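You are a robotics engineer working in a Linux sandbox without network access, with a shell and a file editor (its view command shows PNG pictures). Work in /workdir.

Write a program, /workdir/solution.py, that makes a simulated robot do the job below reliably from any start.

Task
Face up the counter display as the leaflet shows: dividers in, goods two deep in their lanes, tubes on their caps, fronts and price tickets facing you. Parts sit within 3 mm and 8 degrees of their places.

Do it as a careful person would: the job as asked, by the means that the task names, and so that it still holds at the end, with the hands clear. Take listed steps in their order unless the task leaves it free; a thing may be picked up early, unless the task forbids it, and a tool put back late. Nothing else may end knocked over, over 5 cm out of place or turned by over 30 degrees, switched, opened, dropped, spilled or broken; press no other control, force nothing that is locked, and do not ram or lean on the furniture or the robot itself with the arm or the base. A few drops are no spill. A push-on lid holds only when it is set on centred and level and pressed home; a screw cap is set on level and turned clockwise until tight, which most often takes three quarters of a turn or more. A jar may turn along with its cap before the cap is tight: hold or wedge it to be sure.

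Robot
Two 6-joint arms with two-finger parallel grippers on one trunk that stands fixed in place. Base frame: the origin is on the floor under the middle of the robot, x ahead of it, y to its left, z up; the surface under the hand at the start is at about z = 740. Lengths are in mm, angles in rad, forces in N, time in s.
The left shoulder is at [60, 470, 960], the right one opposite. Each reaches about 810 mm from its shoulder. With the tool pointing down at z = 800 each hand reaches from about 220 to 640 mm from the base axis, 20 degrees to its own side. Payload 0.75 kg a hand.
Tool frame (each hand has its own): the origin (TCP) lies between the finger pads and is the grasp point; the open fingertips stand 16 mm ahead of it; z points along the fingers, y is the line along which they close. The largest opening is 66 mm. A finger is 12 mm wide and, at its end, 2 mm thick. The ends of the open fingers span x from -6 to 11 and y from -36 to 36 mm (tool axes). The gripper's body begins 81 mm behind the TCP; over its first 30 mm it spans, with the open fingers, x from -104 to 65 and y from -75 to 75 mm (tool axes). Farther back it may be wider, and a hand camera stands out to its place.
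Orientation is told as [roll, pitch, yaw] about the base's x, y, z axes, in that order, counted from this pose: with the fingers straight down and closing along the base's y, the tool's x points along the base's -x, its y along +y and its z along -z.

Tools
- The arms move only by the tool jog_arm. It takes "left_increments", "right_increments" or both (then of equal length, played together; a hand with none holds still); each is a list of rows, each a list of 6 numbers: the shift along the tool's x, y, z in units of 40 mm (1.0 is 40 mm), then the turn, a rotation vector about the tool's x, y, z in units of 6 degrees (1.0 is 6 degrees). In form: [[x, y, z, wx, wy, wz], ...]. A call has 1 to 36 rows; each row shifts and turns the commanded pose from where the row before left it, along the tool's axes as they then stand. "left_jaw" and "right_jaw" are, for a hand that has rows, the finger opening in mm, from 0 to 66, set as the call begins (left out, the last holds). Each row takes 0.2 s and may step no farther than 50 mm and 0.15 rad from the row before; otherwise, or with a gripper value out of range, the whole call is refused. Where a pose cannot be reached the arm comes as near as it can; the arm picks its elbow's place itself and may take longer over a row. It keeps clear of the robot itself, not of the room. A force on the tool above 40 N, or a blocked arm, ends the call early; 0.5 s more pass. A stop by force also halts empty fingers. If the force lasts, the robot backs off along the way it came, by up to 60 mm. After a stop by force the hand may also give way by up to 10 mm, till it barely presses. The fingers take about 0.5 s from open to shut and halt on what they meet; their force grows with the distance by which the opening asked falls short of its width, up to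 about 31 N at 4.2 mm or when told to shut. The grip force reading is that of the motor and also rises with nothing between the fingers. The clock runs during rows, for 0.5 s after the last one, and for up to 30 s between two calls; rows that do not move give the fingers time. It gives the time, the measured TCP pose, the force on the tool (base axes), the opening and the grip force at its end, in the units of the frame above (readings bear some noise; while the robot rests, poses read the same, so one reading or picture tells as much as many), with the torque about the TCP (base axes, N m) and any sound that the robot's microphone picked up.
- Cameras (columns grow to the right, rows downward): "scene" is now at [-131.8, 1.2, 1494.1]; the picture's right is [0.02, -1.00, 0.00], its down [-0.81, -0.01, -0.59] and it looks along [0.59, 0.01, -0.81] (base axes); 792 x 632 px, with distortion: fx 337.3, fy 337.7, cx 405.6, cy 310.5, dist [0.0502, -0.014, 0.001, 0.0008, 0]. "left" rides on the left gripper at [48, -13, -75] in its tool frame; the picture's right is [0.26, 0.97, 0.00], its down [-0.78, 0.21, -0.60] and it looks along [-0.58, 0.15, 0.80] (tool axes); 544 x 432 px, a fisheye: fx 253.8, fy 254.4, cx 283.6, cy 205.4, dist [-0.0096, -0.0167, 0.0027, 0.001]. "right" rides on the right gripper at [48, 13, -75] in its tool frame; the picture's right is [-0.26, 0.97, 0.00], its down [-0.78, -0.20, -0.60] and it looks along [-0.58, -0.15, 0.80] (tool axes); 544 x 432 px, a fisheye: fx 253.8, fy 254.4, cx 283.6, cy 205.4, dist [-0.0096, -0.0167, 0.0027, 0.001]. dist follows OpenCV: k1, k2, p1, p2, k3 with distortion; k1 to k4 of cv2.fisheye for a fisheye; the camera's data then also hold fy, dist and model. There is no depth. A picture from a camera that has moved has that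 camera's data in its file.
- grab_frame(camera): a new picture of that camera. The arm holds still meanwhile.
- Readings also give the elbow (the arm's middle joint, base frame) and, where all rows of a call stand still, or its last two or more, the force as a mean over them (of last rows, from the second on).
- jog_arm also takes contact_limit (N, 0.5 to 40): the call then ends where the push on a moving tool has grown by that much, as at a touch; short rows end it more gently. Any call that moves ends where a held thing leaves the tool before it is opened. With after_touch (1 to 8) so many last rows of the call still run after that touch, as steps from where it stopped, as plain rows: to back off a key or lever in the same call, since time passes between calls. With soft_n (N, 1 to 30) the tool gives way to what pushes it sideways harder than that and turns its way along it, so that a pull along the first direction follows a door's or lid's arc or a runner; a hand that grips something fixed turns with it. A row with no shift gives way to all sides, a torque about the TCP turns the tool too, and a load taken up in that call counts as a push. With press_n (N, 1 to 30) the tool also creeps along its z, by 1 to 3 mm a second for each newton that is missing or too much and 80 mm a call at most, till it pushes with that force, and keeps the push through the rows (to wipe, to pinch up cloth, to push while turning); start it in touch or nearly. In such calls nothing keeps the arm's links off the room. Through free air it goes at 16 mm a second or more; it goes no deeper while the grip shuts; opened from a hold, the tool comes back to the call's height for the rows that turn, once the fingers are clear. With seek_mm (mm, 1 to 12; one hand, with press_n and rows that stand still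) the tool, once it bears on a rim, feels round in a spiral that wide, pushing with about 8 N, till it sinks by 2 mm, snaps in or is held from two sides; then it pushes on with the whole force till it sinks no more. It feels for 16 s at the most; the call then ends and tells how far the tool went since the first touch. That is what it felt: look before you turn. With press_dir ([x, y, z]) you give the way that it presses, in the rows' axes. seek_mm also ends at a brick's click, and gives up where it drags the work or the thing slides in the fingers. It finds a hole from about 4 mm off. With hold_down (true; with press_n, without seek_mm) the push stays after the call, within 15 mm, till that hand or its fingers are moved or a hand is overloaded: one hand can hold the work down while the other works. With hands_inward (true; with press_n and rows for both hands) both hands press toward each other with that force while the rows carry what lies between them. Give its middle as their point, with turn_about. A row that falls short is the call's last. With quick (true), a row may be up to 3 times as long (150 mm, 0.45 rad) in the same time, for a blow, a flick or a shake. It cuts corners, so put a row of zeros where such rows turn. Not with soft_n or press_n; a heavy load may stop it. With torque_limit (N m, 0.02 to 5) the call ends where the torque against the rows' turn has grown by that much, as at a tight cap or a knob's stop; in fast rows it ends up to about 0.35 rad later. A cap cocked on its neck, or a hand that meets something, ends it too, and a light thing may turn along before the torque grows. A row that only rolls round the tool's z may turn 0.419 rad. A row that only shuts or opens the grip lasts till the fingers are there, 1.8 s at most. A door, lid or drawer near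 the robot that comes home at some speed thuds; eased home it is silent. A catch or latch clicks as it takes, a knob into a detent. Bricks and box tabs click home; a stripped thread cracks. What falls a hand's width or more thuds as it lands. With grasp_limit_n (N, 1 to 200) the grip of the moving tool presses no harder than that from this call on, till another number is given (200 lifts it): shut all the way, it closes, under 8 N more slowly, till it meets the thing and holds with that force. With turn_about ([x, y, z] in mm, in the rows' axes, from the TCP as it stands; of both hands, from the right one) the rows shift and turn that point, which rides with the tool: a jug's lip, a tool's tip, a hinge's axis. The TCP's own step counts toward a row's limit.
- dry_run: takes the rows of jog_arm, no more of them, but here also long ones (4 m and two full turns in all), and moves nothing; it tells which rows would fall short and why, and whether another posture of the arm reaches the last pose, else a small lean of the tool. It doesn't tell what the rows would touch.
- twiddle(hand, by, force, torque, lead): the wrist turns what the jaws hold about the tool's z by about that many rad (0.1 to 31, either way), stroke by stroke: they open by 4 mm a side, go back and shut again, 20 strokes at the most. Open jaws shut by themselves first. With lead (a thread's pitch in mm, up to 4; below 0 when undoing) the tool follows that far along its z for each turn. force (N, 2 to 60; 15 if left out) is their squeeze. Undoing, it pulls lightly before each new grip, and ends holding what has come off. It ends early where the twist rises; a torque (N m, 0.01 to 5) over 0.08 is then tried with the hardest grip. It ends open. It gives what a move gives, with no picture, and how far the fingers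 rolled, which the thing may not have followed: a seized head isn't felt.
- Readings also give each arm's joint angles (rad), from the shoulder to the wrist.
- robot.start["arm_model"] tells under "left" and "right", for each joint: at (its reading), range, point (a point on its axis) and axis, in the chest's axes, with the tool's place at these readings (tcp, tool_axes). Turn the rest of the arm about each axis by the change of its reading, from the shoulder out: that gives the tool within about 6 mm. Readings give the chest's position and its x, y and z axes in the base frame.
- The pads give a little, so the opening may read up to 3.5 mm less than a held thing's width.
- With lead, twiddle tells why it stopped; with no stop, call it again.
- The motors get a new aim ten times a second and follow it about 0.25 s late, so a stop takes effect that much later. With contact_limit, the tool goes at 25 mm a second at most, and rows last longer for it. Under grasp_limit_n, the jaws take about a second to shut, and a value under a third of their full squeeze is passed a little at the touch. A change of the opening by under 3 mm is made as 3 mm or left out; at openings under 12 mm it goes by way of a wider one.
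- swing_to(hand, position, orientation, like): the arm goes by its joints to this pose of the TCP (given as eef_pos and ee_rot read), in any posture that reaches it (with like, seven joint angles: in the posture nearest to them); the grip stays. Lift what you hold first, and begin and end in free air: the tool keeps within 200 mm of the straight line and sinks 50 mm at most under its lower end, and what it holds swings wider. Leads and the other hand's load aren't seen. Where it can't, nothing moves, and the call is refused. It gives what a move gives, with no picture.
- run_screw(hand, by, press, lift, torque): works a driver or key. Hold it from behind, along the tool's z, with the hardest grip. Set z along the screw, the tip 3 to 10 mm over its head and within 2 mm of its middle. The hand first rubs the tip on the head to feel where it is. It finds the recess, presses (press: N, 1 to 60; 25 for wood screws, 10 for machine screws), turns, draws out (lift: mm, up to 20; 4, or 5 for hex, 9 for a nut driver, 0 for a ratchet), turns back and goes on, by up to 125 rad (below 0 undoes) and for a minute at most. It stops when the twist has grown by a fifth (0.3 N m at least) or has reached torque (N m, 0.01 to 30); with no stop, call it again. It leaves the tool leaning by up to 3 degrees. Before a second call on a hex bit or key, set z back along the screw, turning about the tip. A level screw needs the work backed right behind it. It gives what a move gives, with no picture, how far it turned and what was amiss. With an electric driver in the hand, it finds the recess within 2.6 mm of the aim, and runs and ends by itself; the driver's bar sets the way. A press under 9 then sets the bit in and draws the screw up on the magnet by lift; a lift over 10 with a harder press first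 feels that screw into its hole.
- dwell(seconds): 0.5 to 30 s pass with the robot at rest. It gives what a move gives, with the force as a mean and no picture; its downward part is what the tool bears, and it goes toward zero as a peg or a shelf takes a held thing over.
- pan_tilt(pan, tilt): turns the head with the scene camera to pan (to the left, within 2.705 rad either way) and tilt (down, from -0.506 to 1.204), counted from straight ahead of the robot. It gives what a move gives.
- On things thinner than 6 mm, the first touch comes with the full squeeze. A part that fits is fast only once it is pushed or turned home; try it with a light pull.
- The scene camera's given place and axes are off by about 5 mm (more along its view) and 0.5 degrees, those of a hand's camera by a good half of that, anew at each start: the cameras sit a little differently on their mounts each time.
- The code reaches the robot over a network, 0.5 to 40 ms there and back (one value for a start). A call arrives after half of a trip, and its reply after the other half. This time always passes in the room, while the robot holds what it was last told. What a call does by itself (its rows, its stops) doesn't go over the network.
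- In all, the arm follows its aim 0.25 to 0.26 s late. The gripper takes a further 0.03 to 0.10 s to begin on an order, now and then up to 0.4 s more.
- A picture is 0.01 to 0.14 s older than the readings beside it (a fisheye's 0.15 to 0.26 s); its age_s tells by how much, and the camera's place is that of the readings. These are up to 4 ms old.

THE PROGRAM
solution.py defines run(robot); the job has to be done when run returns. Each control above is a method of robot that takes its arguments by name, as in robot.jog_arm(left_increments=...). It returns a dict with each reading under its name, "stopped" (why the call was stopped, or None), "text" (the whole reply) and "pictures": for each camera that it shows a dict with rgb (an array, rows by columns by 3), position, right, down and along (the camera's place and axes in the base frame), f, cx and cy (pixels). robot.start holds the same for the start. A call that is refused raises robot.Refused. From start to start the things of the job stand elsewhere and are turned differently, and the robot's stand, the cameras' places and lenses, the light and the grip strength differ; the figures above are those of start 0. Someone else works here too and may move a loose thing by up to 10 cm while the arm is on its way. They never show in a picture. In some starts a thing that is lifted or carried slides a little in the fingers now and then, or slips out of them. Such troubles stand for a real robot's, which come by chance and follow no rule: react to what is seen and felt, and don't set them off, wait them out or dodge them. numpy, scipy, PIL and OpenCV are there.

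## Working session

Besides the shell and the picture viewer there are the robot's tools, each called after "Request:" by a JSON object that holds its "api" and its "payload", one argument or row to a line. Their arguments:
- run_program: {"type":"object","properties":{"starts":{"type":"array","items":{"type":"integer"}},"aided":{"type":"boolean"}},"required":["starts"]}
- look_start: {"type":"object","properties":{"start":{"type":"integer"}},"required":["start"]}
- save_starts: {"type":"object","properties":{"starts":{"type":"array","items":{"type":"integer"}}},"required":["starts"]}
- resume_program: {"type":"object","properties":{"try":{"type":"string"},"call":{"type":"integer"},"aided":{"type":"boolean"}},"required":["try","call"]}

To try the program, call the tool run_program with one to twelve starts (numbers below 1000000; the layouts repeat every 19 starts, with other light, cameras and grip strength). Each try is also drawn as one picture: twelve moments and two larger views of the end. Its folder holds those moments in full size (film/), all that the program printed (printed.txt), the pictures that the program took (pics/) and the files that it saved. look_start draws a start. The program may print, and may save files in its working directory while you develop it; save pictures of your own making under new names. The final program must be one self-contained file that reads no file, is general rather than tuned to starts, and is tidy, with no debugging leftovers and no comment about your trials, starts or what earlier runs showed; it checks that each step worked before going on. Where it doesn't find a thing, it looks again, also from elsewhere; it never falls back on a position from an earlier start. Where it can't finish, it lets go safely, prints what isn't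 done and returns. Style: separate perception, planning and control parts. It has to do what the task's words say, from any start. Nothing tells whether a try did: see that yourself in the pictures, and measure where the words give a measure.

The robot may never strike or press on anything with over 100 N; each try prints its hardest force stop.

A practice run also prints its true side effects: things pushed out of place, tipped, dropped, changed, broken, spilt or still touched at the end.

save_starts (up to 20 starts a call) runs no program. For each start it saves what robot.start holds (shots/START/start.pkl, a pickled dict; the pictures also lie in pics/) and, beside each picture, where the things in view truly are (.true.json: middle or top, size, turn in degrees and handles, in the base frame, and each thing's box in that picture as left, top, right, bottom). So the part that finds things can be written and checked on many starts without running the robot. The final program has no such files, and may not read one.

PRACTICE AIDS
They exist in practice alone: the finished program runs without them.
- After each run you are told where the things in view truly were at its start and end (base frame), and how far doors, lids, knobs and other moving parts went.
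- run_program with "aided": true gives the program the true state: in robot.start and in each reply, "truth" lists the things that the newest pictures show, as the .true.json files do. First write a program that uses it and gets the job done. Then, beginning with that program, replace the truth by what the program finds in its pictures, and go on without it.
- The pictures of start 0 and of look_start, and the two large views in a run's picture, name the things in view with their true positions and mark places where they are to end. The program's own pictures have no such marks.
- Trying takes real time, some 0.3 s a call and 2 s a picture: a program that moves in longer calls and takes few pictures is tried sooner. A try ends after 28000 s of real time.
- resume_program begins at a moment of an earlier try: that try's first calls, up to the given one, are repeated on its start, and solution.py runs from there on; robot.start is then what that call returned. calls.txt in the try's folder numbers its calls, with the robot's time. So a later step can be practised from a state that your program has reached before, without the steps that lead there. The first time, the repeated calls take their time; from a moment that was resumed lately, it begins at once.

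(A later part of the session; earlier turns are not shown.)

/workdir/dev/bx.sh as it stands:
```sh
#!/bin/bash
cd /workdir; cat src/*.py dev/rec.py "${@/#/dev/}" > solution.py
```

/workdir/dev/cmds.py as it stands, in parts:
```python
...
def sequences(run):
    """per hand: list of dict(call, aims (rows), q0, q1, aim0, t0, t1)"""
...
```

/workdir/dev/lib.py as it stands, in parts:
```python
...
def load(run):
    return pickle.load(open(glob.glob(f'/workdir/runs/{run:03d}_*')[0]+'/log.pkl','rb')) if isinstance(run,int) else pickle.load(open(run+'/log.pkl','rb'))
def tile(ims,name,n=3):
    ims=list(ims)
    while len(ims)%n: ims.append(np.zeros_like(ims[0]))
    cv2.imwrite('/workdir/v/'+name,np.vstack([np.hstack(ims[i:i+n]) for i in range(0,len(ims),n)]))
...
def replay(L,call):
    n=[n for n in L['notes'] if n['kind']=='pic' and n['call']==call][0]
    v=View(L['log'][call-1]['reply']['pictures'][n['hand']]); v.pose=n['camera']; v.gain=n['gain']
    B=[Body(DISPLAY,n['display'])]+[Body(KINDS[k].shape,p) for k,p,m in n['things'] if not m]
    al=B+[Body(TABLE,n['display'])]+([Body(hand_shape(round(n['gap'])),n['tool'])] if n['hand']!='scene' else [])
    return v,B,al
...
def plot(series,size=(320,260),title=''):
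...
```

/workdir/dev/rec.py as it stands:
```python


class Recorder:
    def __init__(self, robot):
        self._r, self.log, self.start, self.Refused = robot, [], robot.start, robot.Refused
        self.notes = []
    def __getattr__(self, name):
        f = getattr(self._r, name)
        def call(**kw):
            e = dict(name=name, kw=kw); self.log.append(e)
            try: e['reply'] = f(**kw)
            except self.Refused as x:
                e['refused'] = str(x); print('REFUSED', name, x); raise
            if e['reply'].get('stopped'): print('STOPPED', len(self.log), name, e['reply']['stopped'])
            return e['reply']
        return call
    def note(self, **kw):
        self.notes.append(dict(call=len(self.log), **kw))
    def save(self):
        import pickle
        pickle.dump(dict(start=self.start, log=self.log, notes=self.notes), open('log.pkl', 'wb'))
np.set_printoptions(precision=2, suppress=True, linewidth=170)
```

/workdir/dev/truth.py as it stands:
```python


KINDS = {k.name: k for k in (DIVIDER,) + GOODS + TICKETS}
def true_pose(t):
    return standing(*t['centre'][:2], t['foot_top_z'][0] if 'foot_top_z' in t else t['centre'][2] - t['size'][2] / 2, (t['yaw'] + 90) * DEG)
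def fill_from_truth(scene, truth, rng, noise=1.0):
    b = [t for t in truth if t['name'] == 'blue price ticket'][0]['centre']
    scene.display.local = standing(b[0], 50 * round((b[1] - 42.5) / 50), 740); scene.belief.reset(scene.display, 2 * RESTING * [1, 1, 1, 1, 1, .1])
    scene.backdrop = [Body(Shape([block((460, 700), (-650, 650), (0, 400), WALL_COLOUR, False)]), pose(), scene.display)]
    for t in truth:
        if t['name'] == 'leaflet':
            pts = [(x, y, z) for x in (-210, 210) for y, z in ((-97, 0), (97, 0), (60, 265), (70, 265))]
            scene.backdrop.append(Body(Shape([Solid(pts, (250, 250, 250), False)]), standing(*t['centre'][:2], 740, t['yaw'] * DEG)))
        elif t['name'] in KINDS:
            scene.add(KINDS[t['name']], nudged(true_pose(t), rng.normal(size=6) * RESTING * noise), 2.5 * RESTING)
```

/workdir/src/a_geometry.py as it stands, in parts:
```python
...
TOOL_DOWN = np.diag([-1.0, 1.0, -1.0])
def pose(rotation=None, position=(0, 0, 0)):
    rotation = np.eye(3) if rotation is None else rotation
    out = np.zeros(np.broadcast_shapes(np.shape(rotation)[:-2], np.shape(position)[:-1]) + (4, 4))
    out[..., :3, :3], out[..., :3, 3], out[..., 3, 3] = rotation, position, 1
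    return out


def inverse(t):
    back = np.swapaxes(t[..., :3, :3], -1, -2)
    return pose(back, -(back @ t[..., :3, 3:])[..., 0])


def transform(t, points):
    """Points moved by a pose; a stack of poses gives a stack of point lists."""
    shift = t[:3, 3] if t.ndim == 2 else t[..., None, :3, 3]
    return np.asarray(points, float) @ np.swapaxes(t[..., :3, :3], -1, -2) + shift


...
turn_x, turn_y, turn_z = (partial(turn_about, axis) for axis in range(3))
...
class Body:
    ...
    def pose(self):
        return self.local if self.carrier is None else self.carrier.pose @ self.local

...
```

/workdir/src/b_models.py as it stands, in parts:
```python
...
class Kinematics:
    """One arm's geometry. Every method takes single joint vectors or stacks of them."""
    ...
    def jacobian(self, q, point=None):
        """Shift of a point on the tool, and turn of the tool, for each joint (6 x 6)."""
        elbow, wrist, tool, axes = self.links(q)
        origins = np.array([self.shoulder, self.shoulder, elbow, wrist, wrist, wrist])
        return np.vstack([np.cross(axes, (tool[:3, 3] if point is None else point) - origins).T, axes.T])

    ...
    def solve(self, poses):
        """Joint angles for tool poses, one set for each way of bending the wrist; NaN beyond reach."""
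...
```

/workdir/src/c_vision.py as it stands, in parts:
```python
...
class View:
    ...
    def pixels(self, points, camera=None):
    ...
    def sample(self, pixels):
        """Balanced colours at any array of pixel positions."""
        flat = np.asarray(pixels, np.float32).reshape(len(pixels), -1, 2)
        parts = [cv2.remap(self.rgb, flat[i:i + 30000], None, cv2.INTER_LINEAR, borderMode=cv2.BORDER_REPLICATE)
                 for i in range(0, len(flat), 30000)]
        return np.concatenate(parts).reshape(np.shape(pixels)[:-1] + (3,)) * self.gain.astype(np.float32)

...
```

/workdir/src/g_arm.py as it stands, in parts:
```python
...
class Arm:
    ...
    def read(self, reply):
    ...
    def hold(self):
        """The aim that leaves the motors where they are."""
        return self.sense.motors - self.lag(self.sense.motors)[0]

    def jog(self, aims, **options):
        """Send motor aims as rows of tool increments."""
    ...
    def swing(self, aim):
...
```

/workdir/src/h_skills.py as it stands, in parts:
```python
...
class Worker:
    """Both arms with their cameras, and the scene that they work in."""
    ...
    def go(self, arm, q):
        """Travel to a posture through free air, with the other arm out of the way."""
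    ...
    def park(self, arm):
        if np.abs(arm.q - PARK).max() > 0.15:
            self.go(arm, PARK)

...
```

View /workdir/v/a.png

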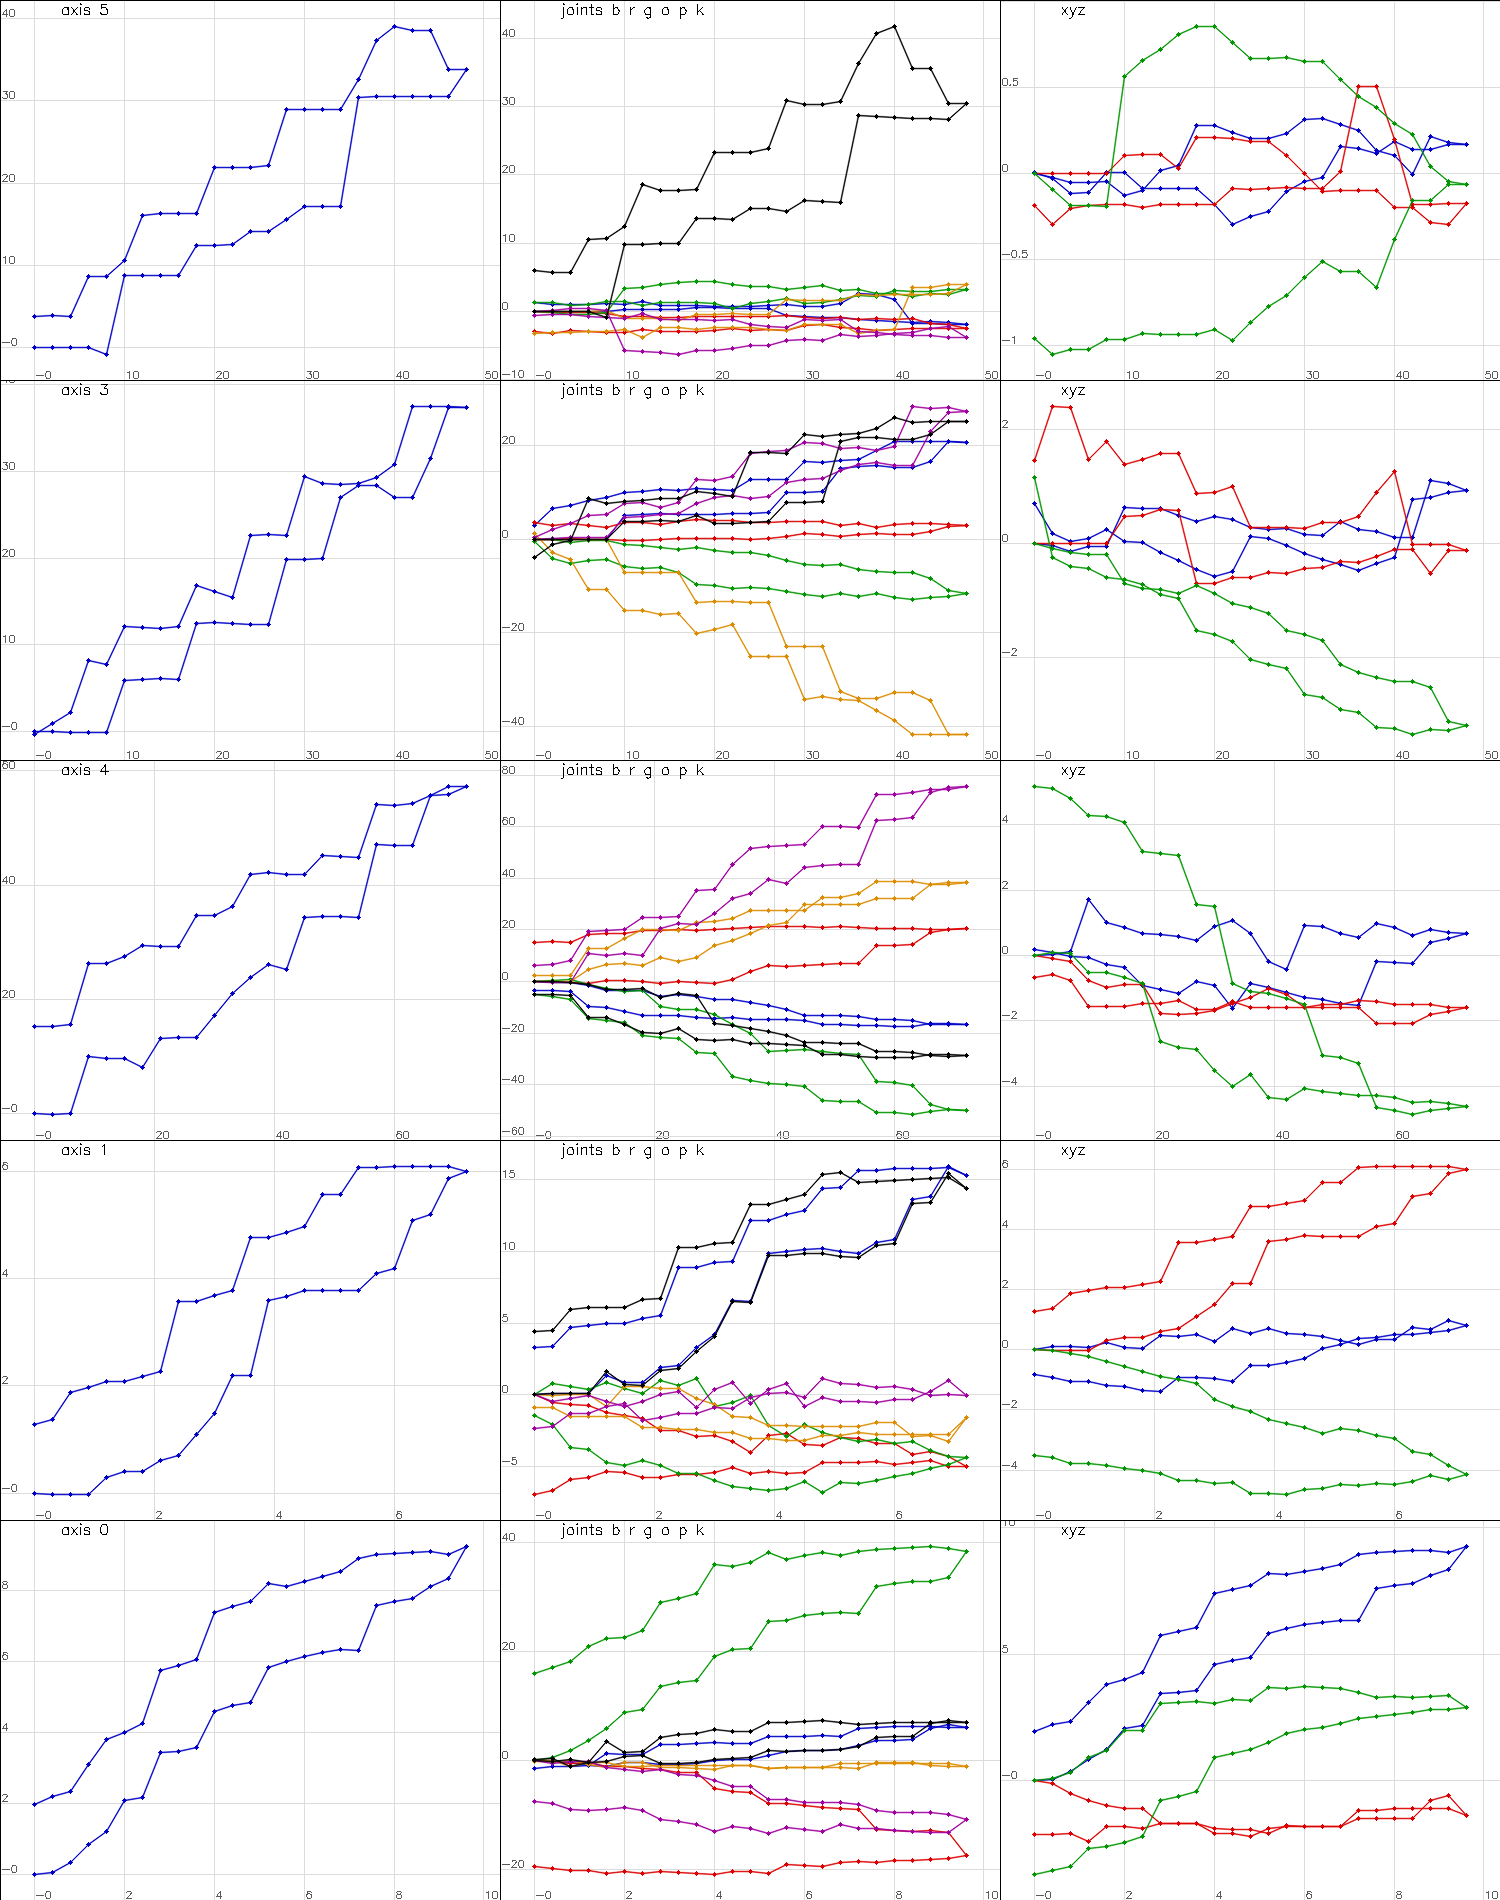

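```bash
cd /workdir/dev; cat > st6.py <<'EOF'
exec(open('cmds.py').read())
L=load(9); K=Kinematics('right'); N=L['notes']; ims=[]
for k in (0,3):
    a,b=N[k],N[k+1]
    R=[e['reply'] for e in L['log'][a['call']-1:b['call']]]
    cmd=np.r_[0,np.cumsum([1]*24+[-1]*24)]*a['size']*(1 if a['axis']<3 else 1e3)
    J=np.array([np.delete(r['right_joint angles'],2) for r in R]); E=np.array([r['right_ee_rot'] for r in R]); P=np.array([r['right_eef_pos'] for r in R])
    for i,r in enumerate(R):
        tau=K.jacobian(J[i]).T@np.r_[r['right_force'],np.array(r['right_moment'])*1000]/1000
        print('%4.1f'%cmd[i],' '.join('%3.0f'%v for v in (J[i]-J[0])*1e3),'|',' '.join('%4.0f'%v for v in E[i]*1e3),'|',' '.join('%4.1f'%v for v in P[i]-P[0]),'| %5.2f %5.2f'%(tau[0],tau[5]))
EOF
OMP_NUM_THREADS=1 python st6.py
```

```text
 0.0   0   0   0   0   0   0 |    0 -298   -3 |  0.0  0.0  0.0 | -0.06  0.04
 2.0   0   0   0   0   0   0 |    0 -298   -3 |  0.0  0.0  0.1 | -0.70  0.00
 4.0   0   0   0   0   0   0 |    0 -298   -3 |  0.0  0.0  0.2 | -0.09 -0.00
 6.0   0   0   0   0   0   0 |    0 -298   -3 |  0.0  0.0  0.2 | -0.08 -0.02
 8.0   0  -1   0   0   0   0 |    0 -298   -2 |  0.0  0.0  0.2 |  0.18  0.00
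10.0   0  -1   4  -2  -5  11 |    4 -301  -12 |  0.3  0.1 -0.5 |  0.02 -0.00
12.0   0  -1   4  -2  -5  11 |    4 -301  -12 |  0.3  0.1 -0.6 |  0.19  0.03
14.0   0  -1   4  -2  -5  11 |    4 -301  -12 |  0.2  0.1 -0.7 | -0.05 -0.02
16.0   2  -1   4  -2  -5  11 |    4 -301  -12 |  0.2  0.0 -0.8 |  0.03 -0.02
18.0   2  -1   5   0  -5  14 |    5 -300  -16 |  0.0  0.2 -0.9 | -0.01 -0.04
20.0   2  -1   5   0  -5  14 |    5 -300  -16 |  0.0  0.2 -0.9 | -0.02 -0.03
22.0   0  -1   4   0  -5  14 |    5 -300  -16 |  0.0  0.2 -0.8 |  0.19 -0.04
24.0   0  -1   4   0  -5  14 |    5 -300  -18 |  0.0  0.2 -0.7 | -0.17 -0.00
26.0   0  -1   4   0  -5  14 |    5 -300  -18 |  0.0  0.2 -0.7 | -0.10  0.00
28.0   0  -1   4   2  -5  16 |    7 -298  -19 |  0.0  0.1 -0.7 |  0.03  0.00
30.0   0  -1   4   2  -5  16 |    7 -298  -21 | -0.1  0.0 -0.7 |  0.37 -0.03
32.0   0  -1   5   2  -5  16 |    7 -298  -21 | -0.1 -0.1 -0.7 | -0.08 -0.04
34.0   0  -1   4   2  -3  16 |    7 -298  -21 | -0.1 -0.1 -0.6 | -0.07 -0.05
36.0   0  -1   4   2  -3  28 |   12 -298  -35 | -0.1 -0.1 -0.5 | -0.01 -0.01
38.0   0  -1   4   2  -3  28 |   12 -298  -35 |  0.0 -0.1 -0.4 |  0.39 -0.03
40.0   0  -1   4   2  -3  28 |   12 -298  -35 |  0.0 -0.2 -0.3 | -0.09 -0.00
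42.0   0  -1   4   2  -3  28 |   12 -298  -35 |  0.1 -0.2 -0.2 |  0.32 -0.03
44.0   0  -1   2   2  -3  28 |   12 -298  -35 | -0.2 -0.3 -0.1 | -0.00 -0.02
46.0  -2  -1   2   2  -3  28 |   12 -298  -35 | -0.2 -0.3  0.0 | -0.01 -0.01
48.0  -2  -1   2   4  -3  32 |   15 -299  -38 | -0.2 -0.2  0.0 |  0.16 -0.03
46.0  -2  -1   2   4  -3  32 |   15 -299  -38 | -0.2 -0.2  0.0 |  0.26 -0.04
44.0  -2  -1   2   4  -3  37 |   16 -299  -43 | -0.2 -0.2  0.1 | -0.19 -0.03
42.0  -2  -1   2   4  -3  37 |   16 -299  -43 | -0.2 -0.2  0.1 | -0.01 -0.04
40.0   2  -3   2  -2  -3  41 |   12 -302  -44 | -0.3  0.2  0.3 | -0.06  0.03
38.0   3  -3   2  -3  -3  41 |   12 -302  -42 | -0.3  0.5  0.6 | -0.08  0.00
36.0   3  -3   2  -3  -3  37 |   10 -302  -37 | -0.3  0.5  0.5 |  0.27  0.01
34.0   2  -3   2  -3  -1  32 |    9 -300  -33 | -0.3  0.0  0.5 |  0.06 -0.00
32.0   2  -3   2  -3  -1  32 |    9 -300  -33 | -0.1 -0.1  0.5 |  0.07 -0.04
30.0   2  -3   2  -3  -1  32 |    9 -300  -33 | -0.1 -0.1  0.6 | -0.02  0.01
28.0   2  -3   2  -3  -1  32 |    9 -302  -33 | -0.1 -0.1  0.7 |  0.30 -0.01
26.0   2  -3   2  -3  -1  25 |    7 -302  -26 |  0.0 -0.1  0.8 |  0.01 -0.00
24.0   2  -3   2  -3  -1  23 |    7 -302  -26 |  0.0 -0.1  0.9 |  0.04 -0.00
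22.0   2  -3   0  -3   0  23 |    7 -302  -26 |  0.0 -0.1  1.0 | -0.06  0.03
20.0   2  -3   0  -3   0  23 |    7 -302  -26 | -0.1 -0.2  0.9 | -0.34 -0.01
18.0   2  -3   0  -3   0  18 |    5 -302  -20 | -0.2 -0.2  0.9 |  0.18  0.01
16.0   2  -3   0  -2   0  18 |    5 -302  -20 | -0.2 -0.2  0.9 |  0.12  0.02
14.0   2  -3   0  -2   0  18 |    5 -302  -20 | -0.2 -0.2  0.9 |  0.26  0.01
12.0   2  -3   0  -2   0  18 |    3 -302  -20 | -0.2 -0.2  0.9 |  0.23 -0.01
10.0   2  -3   0  -2   0  13 |    3 -302  -14 | -0.3 -0.2  0.9 | -0.58  0.00
 8.0   2  -3   0  -2   0  11 |    2 -302  -12 | -0.3 -0.2  0.9 |  0.43  0.07
 6.0   2  -3   0  -2   0  11 |    2 -302  -12 | -0.2 -0.2  1.0 |  0.06 -0.02
 4.0   0  -3   0  -2   0   6 |    0 -302   -7 | -0.2 -0.2  1.0 | -0.34  0.04
 2.0   0  -3   0  -2   0   6 |    0 -302   -7 | -0.3 -0.3  1.0 |  0.05 -0.02
 0.0   2  -3   0  -2   0   6 |    0 -302   -7 | -0.3 -0.2  0.9 | -0.46  0.02
 0.0   0   0   0   0   0   0 |   -9 -283    2 |  0.0  0.0  0.0 |  0.01  0.01
 0.3   0  -2   2   0   0   0 |   -9 -283    2 | -0.1  0.0  0.0 | -0.07  0.01
 0.6   0  -2   2   0   0   0 |   -9 -283    2 | -0.1  0.0  0.1 | -0.03 -0.01
 0.9   0  -2   2   0   0   0 |   -9 -283    2 | -0.1  0.0  0.2 |  0.36 -0.00
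 1.2   2  -2   2   0   0   2 |   -9 -284    2 | -0.3  0.3  0.3 | -0.29 -0.01
 1.5   2  -2   2   0   0   2 |   -7 -284    2 | -0.2  0.4  0.5 |  0.01  0.00
 1.8   2  -2   2   0   0   2 |   -7 -284    2 | -0.2  0.4  0.7 | -0.12  0.01
 2.1   3  -3   0   0   0   3 |   -7 -284    2 | -0.7  0.6  0.7 |  0.13 -0.03
 2.4   3  -3   0   0   0   3 |   -7 -284    2 | -0.7  0.7  0.8 |  0.08  0.00
 2.7   3  -3   0   0   0   3 |   -7 -286    2 | -0.8  1.1  0.9 | -0.02 -0.00
 3.0   5  -3   0   0   0   5 |   -7 -286    2 | -0.7  1.5  1.5 | -0.14 -0.01
 3.3   7  -3   0  -2   0   7 |   -7 -286    2 | -1.2  2.2  1.6 | -0.25  0.01
 3.6   7  -3   0  -2   0   7 |   -6 -288    2 | -1.1  2.2  1.8 | -0.35 -0.00
 3.9  10  -3  -2  -2   0  10 |   -6 -288    2 | -1.3  3.6  2.0 | -0.39 -0.03
 4.2  10  -3  -2  -2   0  10 |   -6 -288    2 | -1.2  3.7  2.2 | -0.14 -0.01
 4.5  10  -3  -2  -2   0  10 |   -5 -290    2 | -1.2  3.8  2.3 | -0.28  0.00
 4.8  10  -3  -2  -2   1  10 |   -5 -290    2 | -1.2  3.8  2.5 | -0.28  0.00
 5.1  10  -3  -2  -2   1  10 |   -5 -290    2 | -1.0  3.8  2.4 | -0.35  0.01
 5.4  10  -5  -2  -2   1  10 |   -5 -290    2 | -0.9  3.8  2.5 | -0.16  0.00
 5.7  12  -5  -2  -2   1  12 |   -4 -290    2 | -1.1  4.1  2.6 |  0.05  0.03
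 6.0  12  -5  -2  -2   1  12 |   -4 -290    2 | -1.1  4.2  2.7 |  0.15 -0.02
 6.3  16  -5  -2  -2   0  14 |   -4 -291    2 | -1.6  5.1  3.0 |  0.00  0.01
 6.6  16  -5  -4  -2   0  14 |   -4 -291    2 | -1.6  5.2  3.1 |  0.07  0.00
 6.9  16  -5  -4  -3   0  16 |   -4 -291    2 | -2.0  5.9  3.4 | -0.36  0.01
 7.2  16  -5  -4  -3   1  16 |   -1 -292    2 | -1.9  6.0  3.7 |  0.17 -0.03
 6.9  17  -5  -4  -3   1  16 |   -2 -293    2 | -1.8  6.1  3.9 | -0.51  0.02
 6.6  17  -5  -5  -3   1  16 |   -2 -293    2 | -1.7  6.1  3.8 |  0.37  0.01
 6.3  17  -5  -5  -3   1  16 |   -2 -293    2 | -1.7  6.1  4.0 |  0.35  0.03
 6.0  17  -5  -5  -3   1  16 |   -2 -293    2 | -1.7  6.1  4.1 |  0.35  0.02
 5.7  17  -5  -5  -3   1  16 |   -2 -293    2 | -1.6  6.1  4.1 |  0.24  0.02
 5.4  16  -5  -5  -3   1  16 |   -2 -293    2 | -1.6  6.1  4.2 | -0.08  0.04
 5.1  16  -5  -5  -3   1  16 |   -2 -293    0 | -1.4  5.6  4.2 |  0.22 -0.00
 4.8  16  -5  -5  -3   1  16 |   -2 -293    0 | -1.3  5.6  4.4 |  0.04  0.03
 4.5  14  -5  -5  -3   1  14 |   -2 -295    0 | -1.0  5.0  4.5 |  0.19  0.01
 4.2  14  -5  -5  -3   1  14 |   -2 -295    0 | -0.9  4.9  4.7 |  0.08  0.02
 3.9  12  -5  -5  -3   1  14 |   -2 -295    0 | -0.8  4.8  4.7 |  0.19  0.01
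 3.6  12  -5  -5  -3   0  14 |   -2 -295    0 | -0.8  4.8  4.7 |  0.18 -0.01
 3.3  10  -5  -5  -3   0  12 |   -2 -295    0 | -0.2  3.8  4.5 |  0.04 -0.01
 3.0  10  -5  -5  -3   0  12 |   -2 -295    0 | -0.3  3.7  4.5 | -0.03  0.01
 2.7  10  -7  -5  -2   0  12 |   -2 -295    0 | -0.3  3.6  4.4 |  0.16  0.00
 2.4  10  -7  -5  -2   0  12 |   -2 -295    0 | -0.3  3.6  4.4 |  0.02 -0.01
 2.1   7  -7  -4  -2   0   7 |   -3 -295    0 |  0.2  2.3  4.3 |  0.42  0.01
 1.8   7  -7  -4  -2   0   7 |   -3 -295    0 |  0.2  2.2  4.2 | -0.29  0.02
 1.5   7  -7  -4  -2   0   7 |   -3 -293    0 |  0.1  2.1  4.1 |  0.60 -0.01
 1.2   7  -7  -4  -2   0   7 |   -3 -293    0 |  0.1  2.1  4.0 |  0.49  0.00
 0.9   7  -7  -2  -2   0   7 |   -3 -293    0 |  0.0  2.0  3.9 |  0.03  0.01
 0.6   7  -7  -2  -2   0   7 |   -3 -293    0 |  0.0  1.9  3.9 | -0.07 -0.00
 0.3   3  -7  -2  -2  -2   5 |   -3 -293    0 | -0.1  1.4  3.7 |  0.46 -0.04
 0.0   3  -7  -2  -2  -2   5 |   -3 -293    0 | -0.2  1.3  3.6 |  0.14  0.03
```

```bash
cd /workdir; cat > dev/e8.py <<'EOF'


def run(robot):
    robot = Recorder(robot)
    try:
        w = Worker(robot); sc = w.scene
        fill_from_truth(sc, robot.start['truth'], w.rng)
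        for a in w.arms.values(): w.park(a)
        a = w.arms['right']
        for n in range(2):
            goal = pose(turn_y(-0.5) @ TOOL_DOWN, (530, -150, 1030))
            q = a.model.solve(goal)[0]; w.go(a, q)
            mid = a.hold(); robot.note(kind='stairs', n=n, q=a.sense.motors)
            steps = [1] * 12 + [-1] * 24 + [1] * 24
            aim = mid.copy()
            for s in steps:
                aim = aim + s * np.array([2, 0 if n == 0 else 4, -3, 2, 2, 2]) * 1e-3
                if n == 0: a.jog([aim + np.array([0, 0.012, 0, 0, 0, 0]), aim])
                else: a.swing(aim)
            robot.note(kind='stairs_end')
    except Trouble as e: print('TROUBLE', e)
    finally: robot.save()
EOF
dev/bx.sh truth.py spy.py e8.py
```

```text
(no output)
```

Request:
{"api": "run_program", "payload": {
  "starts": [2],
  "aided": true
}}

```text
start 2: the program ran to its end; ended at 119 s after 126 calls; force stops 0; side effects: none; picture: runs/010_start2/film.png
truly, at the start (base frame, mm): lane divider middle [436.0, 228.0, 767.0], turned -149.0 degrees; lane divider middle [401.0, -83.0, 767.0], turned -160.0 degrees; lane divider middle [307.0, -414.0, 767.0], turned 69.0 degrees; orange tube middle [488.0, 102.0, 835.0], turned -68.0 degrees; orange tube middle [423.0, -591.0, 835.0], turned 34.0 degrees; orange price ticket middle [358.0, -277.0, 770.0], turned -90.0 degrees; navy tube middle [586.0, -344.0, 840.0], turned -131.0 degrees; navy tube middle [311.0, 129.0, 840.0], turned -23.0 degrees; blue price ticket middle [358.0, -107.0, 770.0], turned -90.0 degrees; white tube middle [413.0, 346.0, 825.0], turned 69.0 degrees; white tube middle [551.0, -432.0, 825.0], turned -8.0 degrees; white price ticket middle [358.0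, -22.0, 770.0], turned -90.0 degrees; green serum box middle [465.0, -403.0, 807.0], turned -104.0 degrees; green serum box middle [671.0, 195.0, 807.0], turned -48.0 degrees; green price ticket middle [358.0, -192.0, 770.0], turned -90.0 degrees
truly, at the end (base frame, mm): lane divider middle [436.0, 228.0, 767.0], turned -149.0 degrees; lane divider middle [401.0, -83.0, 767.0], turned -160.0 degrees; lane divider middle [307.0, -414.0, 767.0], turned 69.0 degrees; orange tube middle [488.0, 102.0, 835.0], turned -68.0 degrees; orange tube middle [423.0, -591.0, 835.0], turned 34.0 degrees; orange price ticket middle [358.0, -277.0, 770.0], turned -90.0 degrees; navy tube middle [586.0, -344.0, 840.0], turned -131.0 degrees; navy tube middle [311.0, 129.0, 840.0], turned -23.0 degrees; blue price ticket middle [358.0, -107.0, 770.0], turned -90.0 degrees; white tube middle [413.0, 346.0, 825.0], turned 69.0 degrees; white tube middle [551.0, -432.0, 825.0], turned -8.0 degrees; white price ticket middle [358.0, -22.0, 770.0], turned -90.0 degrees; green serum box middle [465.0, -403.0, 807.0], turned -104.0 degrees; green serum box middle [671.0, 195.0, 807.0], turned -48.0 degrees; green price ticket middle [358.0, -192.0, 770.0], turned -90.0 degrees; leaflet middle [791.0, -167.0, 873.0], turned -77.0 degrees
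```

```bash
cd /workdir/dev; cat > st1.py <<'EOF'
exec(open('cmds.py').read())
L=load(10); S=sequences(10)['right']; K=Kinematics('right')
marks=[n['call'] for n in L['notes']]; ims=[]
for n in range(2):
    s=[x for x in S if marks[2*n]<x['call']<=marks[2*n+1]]
    A=np.array([x['aims'][-1] for x in s]); Q=np.array([x['q1'] for x in s]); q0=s[0]['q0']
    ims+=[plot([((A[:,j]-q0[j])*1e3,(Q[:,j]-q0[j])*1e3)],title='q(aim) %d'%j,size=(320,320)) for j in range(6)]
    print([round(x['t1']-x['t0'],2) for x in s[:8]])
tile(ims,'a.png',6)
print(L['log'][-1]['reply']['text'][:600])
EOF
OMP_NUM_THREADS=1 python st1.py
```

```text
[1.0, 0.9, 0.9, 1.0, 1.0, 0.9, 1.0, 0.9]
[0.7, 0.8, 0.7, 0.8, 0.7, 0.8, 0.7, 0.8]
t: 119.4
left_eef_pos: [255.3, 603.7, 1132.7]
left_ee_rot: [0.002, -0.342, 0.6]
left_force: [0.0, 0.3, -0.6]
left_moment: [-0.03, 0.02, 0.0]
left_finger_gap: 66.0
left_grasp_force: 0.1
left_joint angles: [-0.599, -0.597, 0.0, 1.901, -0.002, 1.497, 0.002]
left_elbow: [-39.1, 402.9, 1242.0]
right_eef_pos: [522.6, -136.1, 1020.4]
right_ee_rot: [0.012, -0.473, -0.007]
right_force: [-6.1, -5.8, -3.2]
right_moment: [0.05, -0.12, 0.06]
right_finger_gap: 66.0
right_grasp_force: 0.0
right_joint angles: [0.73, 0.51, 0.0, 1.042, -0.319, 1.236, 0.784]
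right_elbow: [207.9, -338.0, 1193.0]
chest position: [
```

View /workdir/v/a.png

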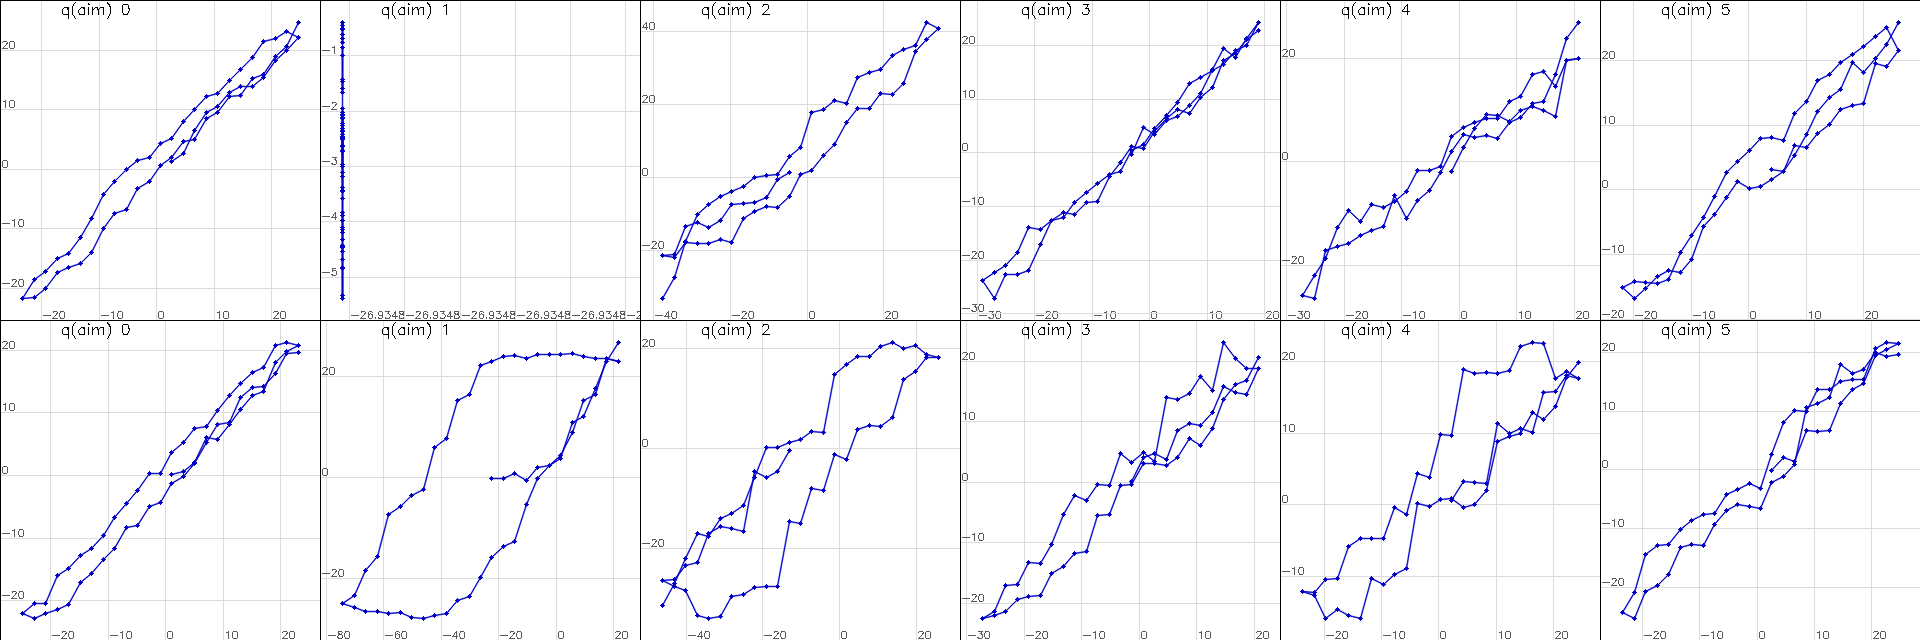

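```bash
cd /workdir/dev; cat > rs.py <<'EOF'
exec(open('lib.py').read())
L=load(7); ims=[]
for c in (40,63,115,60,110,137):
    v,B,al=replay(L,c); D=B[0].pose; eye=transform(inverse(D),v.pose[:3,3]); print(c,eye)
    u,w=np.meshgrid(np.linspace(170,-170,1360),np.linspace(120,60,240))
    P=transform(D,np.stack([w,u,0*u+29.7],-1).reshape(-1,3)).reshape(240,1360,3)
    ims.append(np.clip(v.sample(v.pixels(P))[:,:,::-1],0,255).astype(np.uint8))
tile(ims,'a.png',1)
EOF
OMP_NUM_THREADS=1 python rs.py; ls /workdir/runs/006_start2/pics | head -50; cat e4.py | head -70
```

```text
40 [117.19 -68.56 155.02]
63 [169.97 -13.1  171.62]
115 [170.67  67.58 172.93]
60 [171.52 -15.27 182.62]
110 [171.22  66.52 183.63]
137 [ 206.17 -135.43  250.44]
000_left.json
000_left.png
000_right.json
000_right.png
000_scene.json
000_scene.png
006_scene.json
006_scene.png
010_left.json
010_left.png
015_left.json
015_left.png
021_left.json
021_left.png
026_left.json
026_left.png
031_left.json
031_left.png
038_left.json
038_left.png
042_left.json
042_left.png
046_left.json
046_left.png
053_left.json
053_left.png
057_left.json
057_left.png
060_left.json
060_left.png
068_left.json
068_left.png
071_left.json
071_left.png
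075_left.json
075_left.png
079_left.json
079_left.png
083_left.json
083_left.png
087_left.json
087_left.png
090_left.json
090_left.png
097_left.json
097_left.png
103_left.json
103_left.png
105_left.json
105_left.png


def camera_mount(hand):
    s = -SIDES[hand]
    z = unit([-0.578, 0.151*s, 0.802]); x = unit([0.256*s, 0.967, 0]); x = unit(x - z*(x@z))
    return pose(np.c_[x, np.cross(z, x), z], [48, -13*s, -75])
def truth_bodies(truth):
    B = [Body(Shape([block(*[(-s/2, s/2) for s in t['size']])]), standing(*t['centre'], t['yaw']*DEG)) for t in truth if t['name'] != 'leaflet']
    b = [t for t in truth if t['name'] == 'blue price ticket'][0]['centre']; x0, y0 = b[0], b[1]-42.5
    D = Shape([block((72,234),(-167,167),(0,46)), block((228,234),(-167,167),(0,100)), block((108,234),(163,167),(0,75)), block((108,234),(-167,-163),(0,75)), block((-14,14),(-172,172),(0,16))])
    B += [Body(D, standing(x0, y0, 740)), Body(Shape([block((-128,620),(-650,650),(-40,0))]), standing(x0, y0, 740)), Body(Shape([block((460,700),(-650,650),(0,400))]), standing(x0, y0, 740))]
    for t in truth:
        if t['name'] == 'leaflet':
            pts = [(x, y, z) for x in (-210, 210) for y, z in ((-97, 0), (97, 0), (60, 265), (70, 265))]
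            B.append(Body(Shape([Solid(pts)]), standing(*t['centre'][:2], 740, t['yaw']*DEG)))
    return B, x0, y0
def view_postures(arm, mover, at, dist, az, el, room=25):
    out = []
    along = np.array([np.cos(az)*np.cos(el), np.sin(az)*np.cos(el), -np.sin(el)])
    for roll in np.arange(0, 360, 20)*DEG:
        x = unit(np.cross(along, UP)); C = pose(np.c_[x, np.cross(along, x), along] @ turn_z(roll) @ turn_x(-0.2), at - dist*along)
        for q in arm.model.solve(C @ inverse(camera_mount(arm.hand))):
            if arm.model.slack(q) > 0.1 and abs(q[4]) > 0.3: out.append(q)
    if not out: return []
    out = np.array(out); out = out[mover.clearance(out) >= room]
    return sorted(out, key=lambda q: np.linalg.norm((q-arm.q)*JOINT_WEIGHT))
PARK = np.array([-0.6, -0.6, 1.9, 0, 1.5, 0])
def run(robot):
    robot = Recorder(robot); rng = np.random.default_rng(0)
    try:
        truth = list(robot.start['truth']); arms = {h: Arm(robot, h) for h in SIDES}
        bodies, x0, y0 = truth_bodies(truth)
        def go(a, q):
            r = Mover(a.model, bodies).route(a.q, q, rng)
            if r is None: print('no route'); return False
            for g in r:
                q0 = a.q; a.travel([g]); robot.note(kind='move', hand=a.hand, q0=q0, goal=g, q=a.q, drift=a.drift.copy())
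                print(a.hand, 'err', (a.q-g)*1000, 'drift', a.drift*1000, 'dir', np.sign(g-q0).astype(int), 'mm', a.reading[:3,3]-a.model.tool(g)[:3,3])
            return True
        for a in arms.values():
            a.swing(a.q + [0, -0.03, 0, 0, 0, 0]); go(a, PARK)
        r = robot.grab_frame(camera='scene'); truth = r['truth']; print(len(truth), [t['name'] for t in truth])
        bodies, x0, y0 = truth_bodies(truth)
        def shoot(a, at, dist, az, el, tag, room=25):
            for q in view_postures(a, Mover(a.model, bodies), np.array(at, float), dist, az*DEG, el*DEG, room)[:3]:
                if go(a, q):
                    robot.grab_frame(camera=a.hand); robot.note(kind='pic', hand=a.hand, tag=tag, q=a.q, reading=a.reading); return True
            return False
        for h, a in arms.items():
            for t in truth:
                if 'ticket' in t['name'] or t['name'] == 'leaflet' or (t['centre'][1] > y0) != (h == 'left'): continue
                n = 0
                for k in range(8):
                    az = t['yaw'] + 45*k; d = 165 if 'divider' in t['name'] else 200
                    if 'tube' not in t['name'] and k % 2 == 0 and k > 2: continue
                    for el in ((15, 30, 45) if k % 2 == 0 else (45, 60)):
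                        if shoot(a, t['centre'], d, az, el, t): n += 1; break
                print(t['name'], n)
            s = -SIDES[h]
            for at, d, az, el in (((82, 40*s, 30), 140, 0, 75), ((82, 100*s, 30), 140, -60*s, 60), ((82, 100*s, 30), 150, -30*s, 35), ((130, 80*s, 30), 150, 0, 70), ((190, 80*s, 30), 165, -20*s, 55), ((0, 60*s, 30), 150, 0, 40), ((0, 100*s, 30), 150, -70*s, 55)):
                print('tray', shoot(a, np.array(at)+[x0, y0, 740], d, az, el, 'tray', 18))
            go(a, PARK)
    finally:
        robot.save()
```

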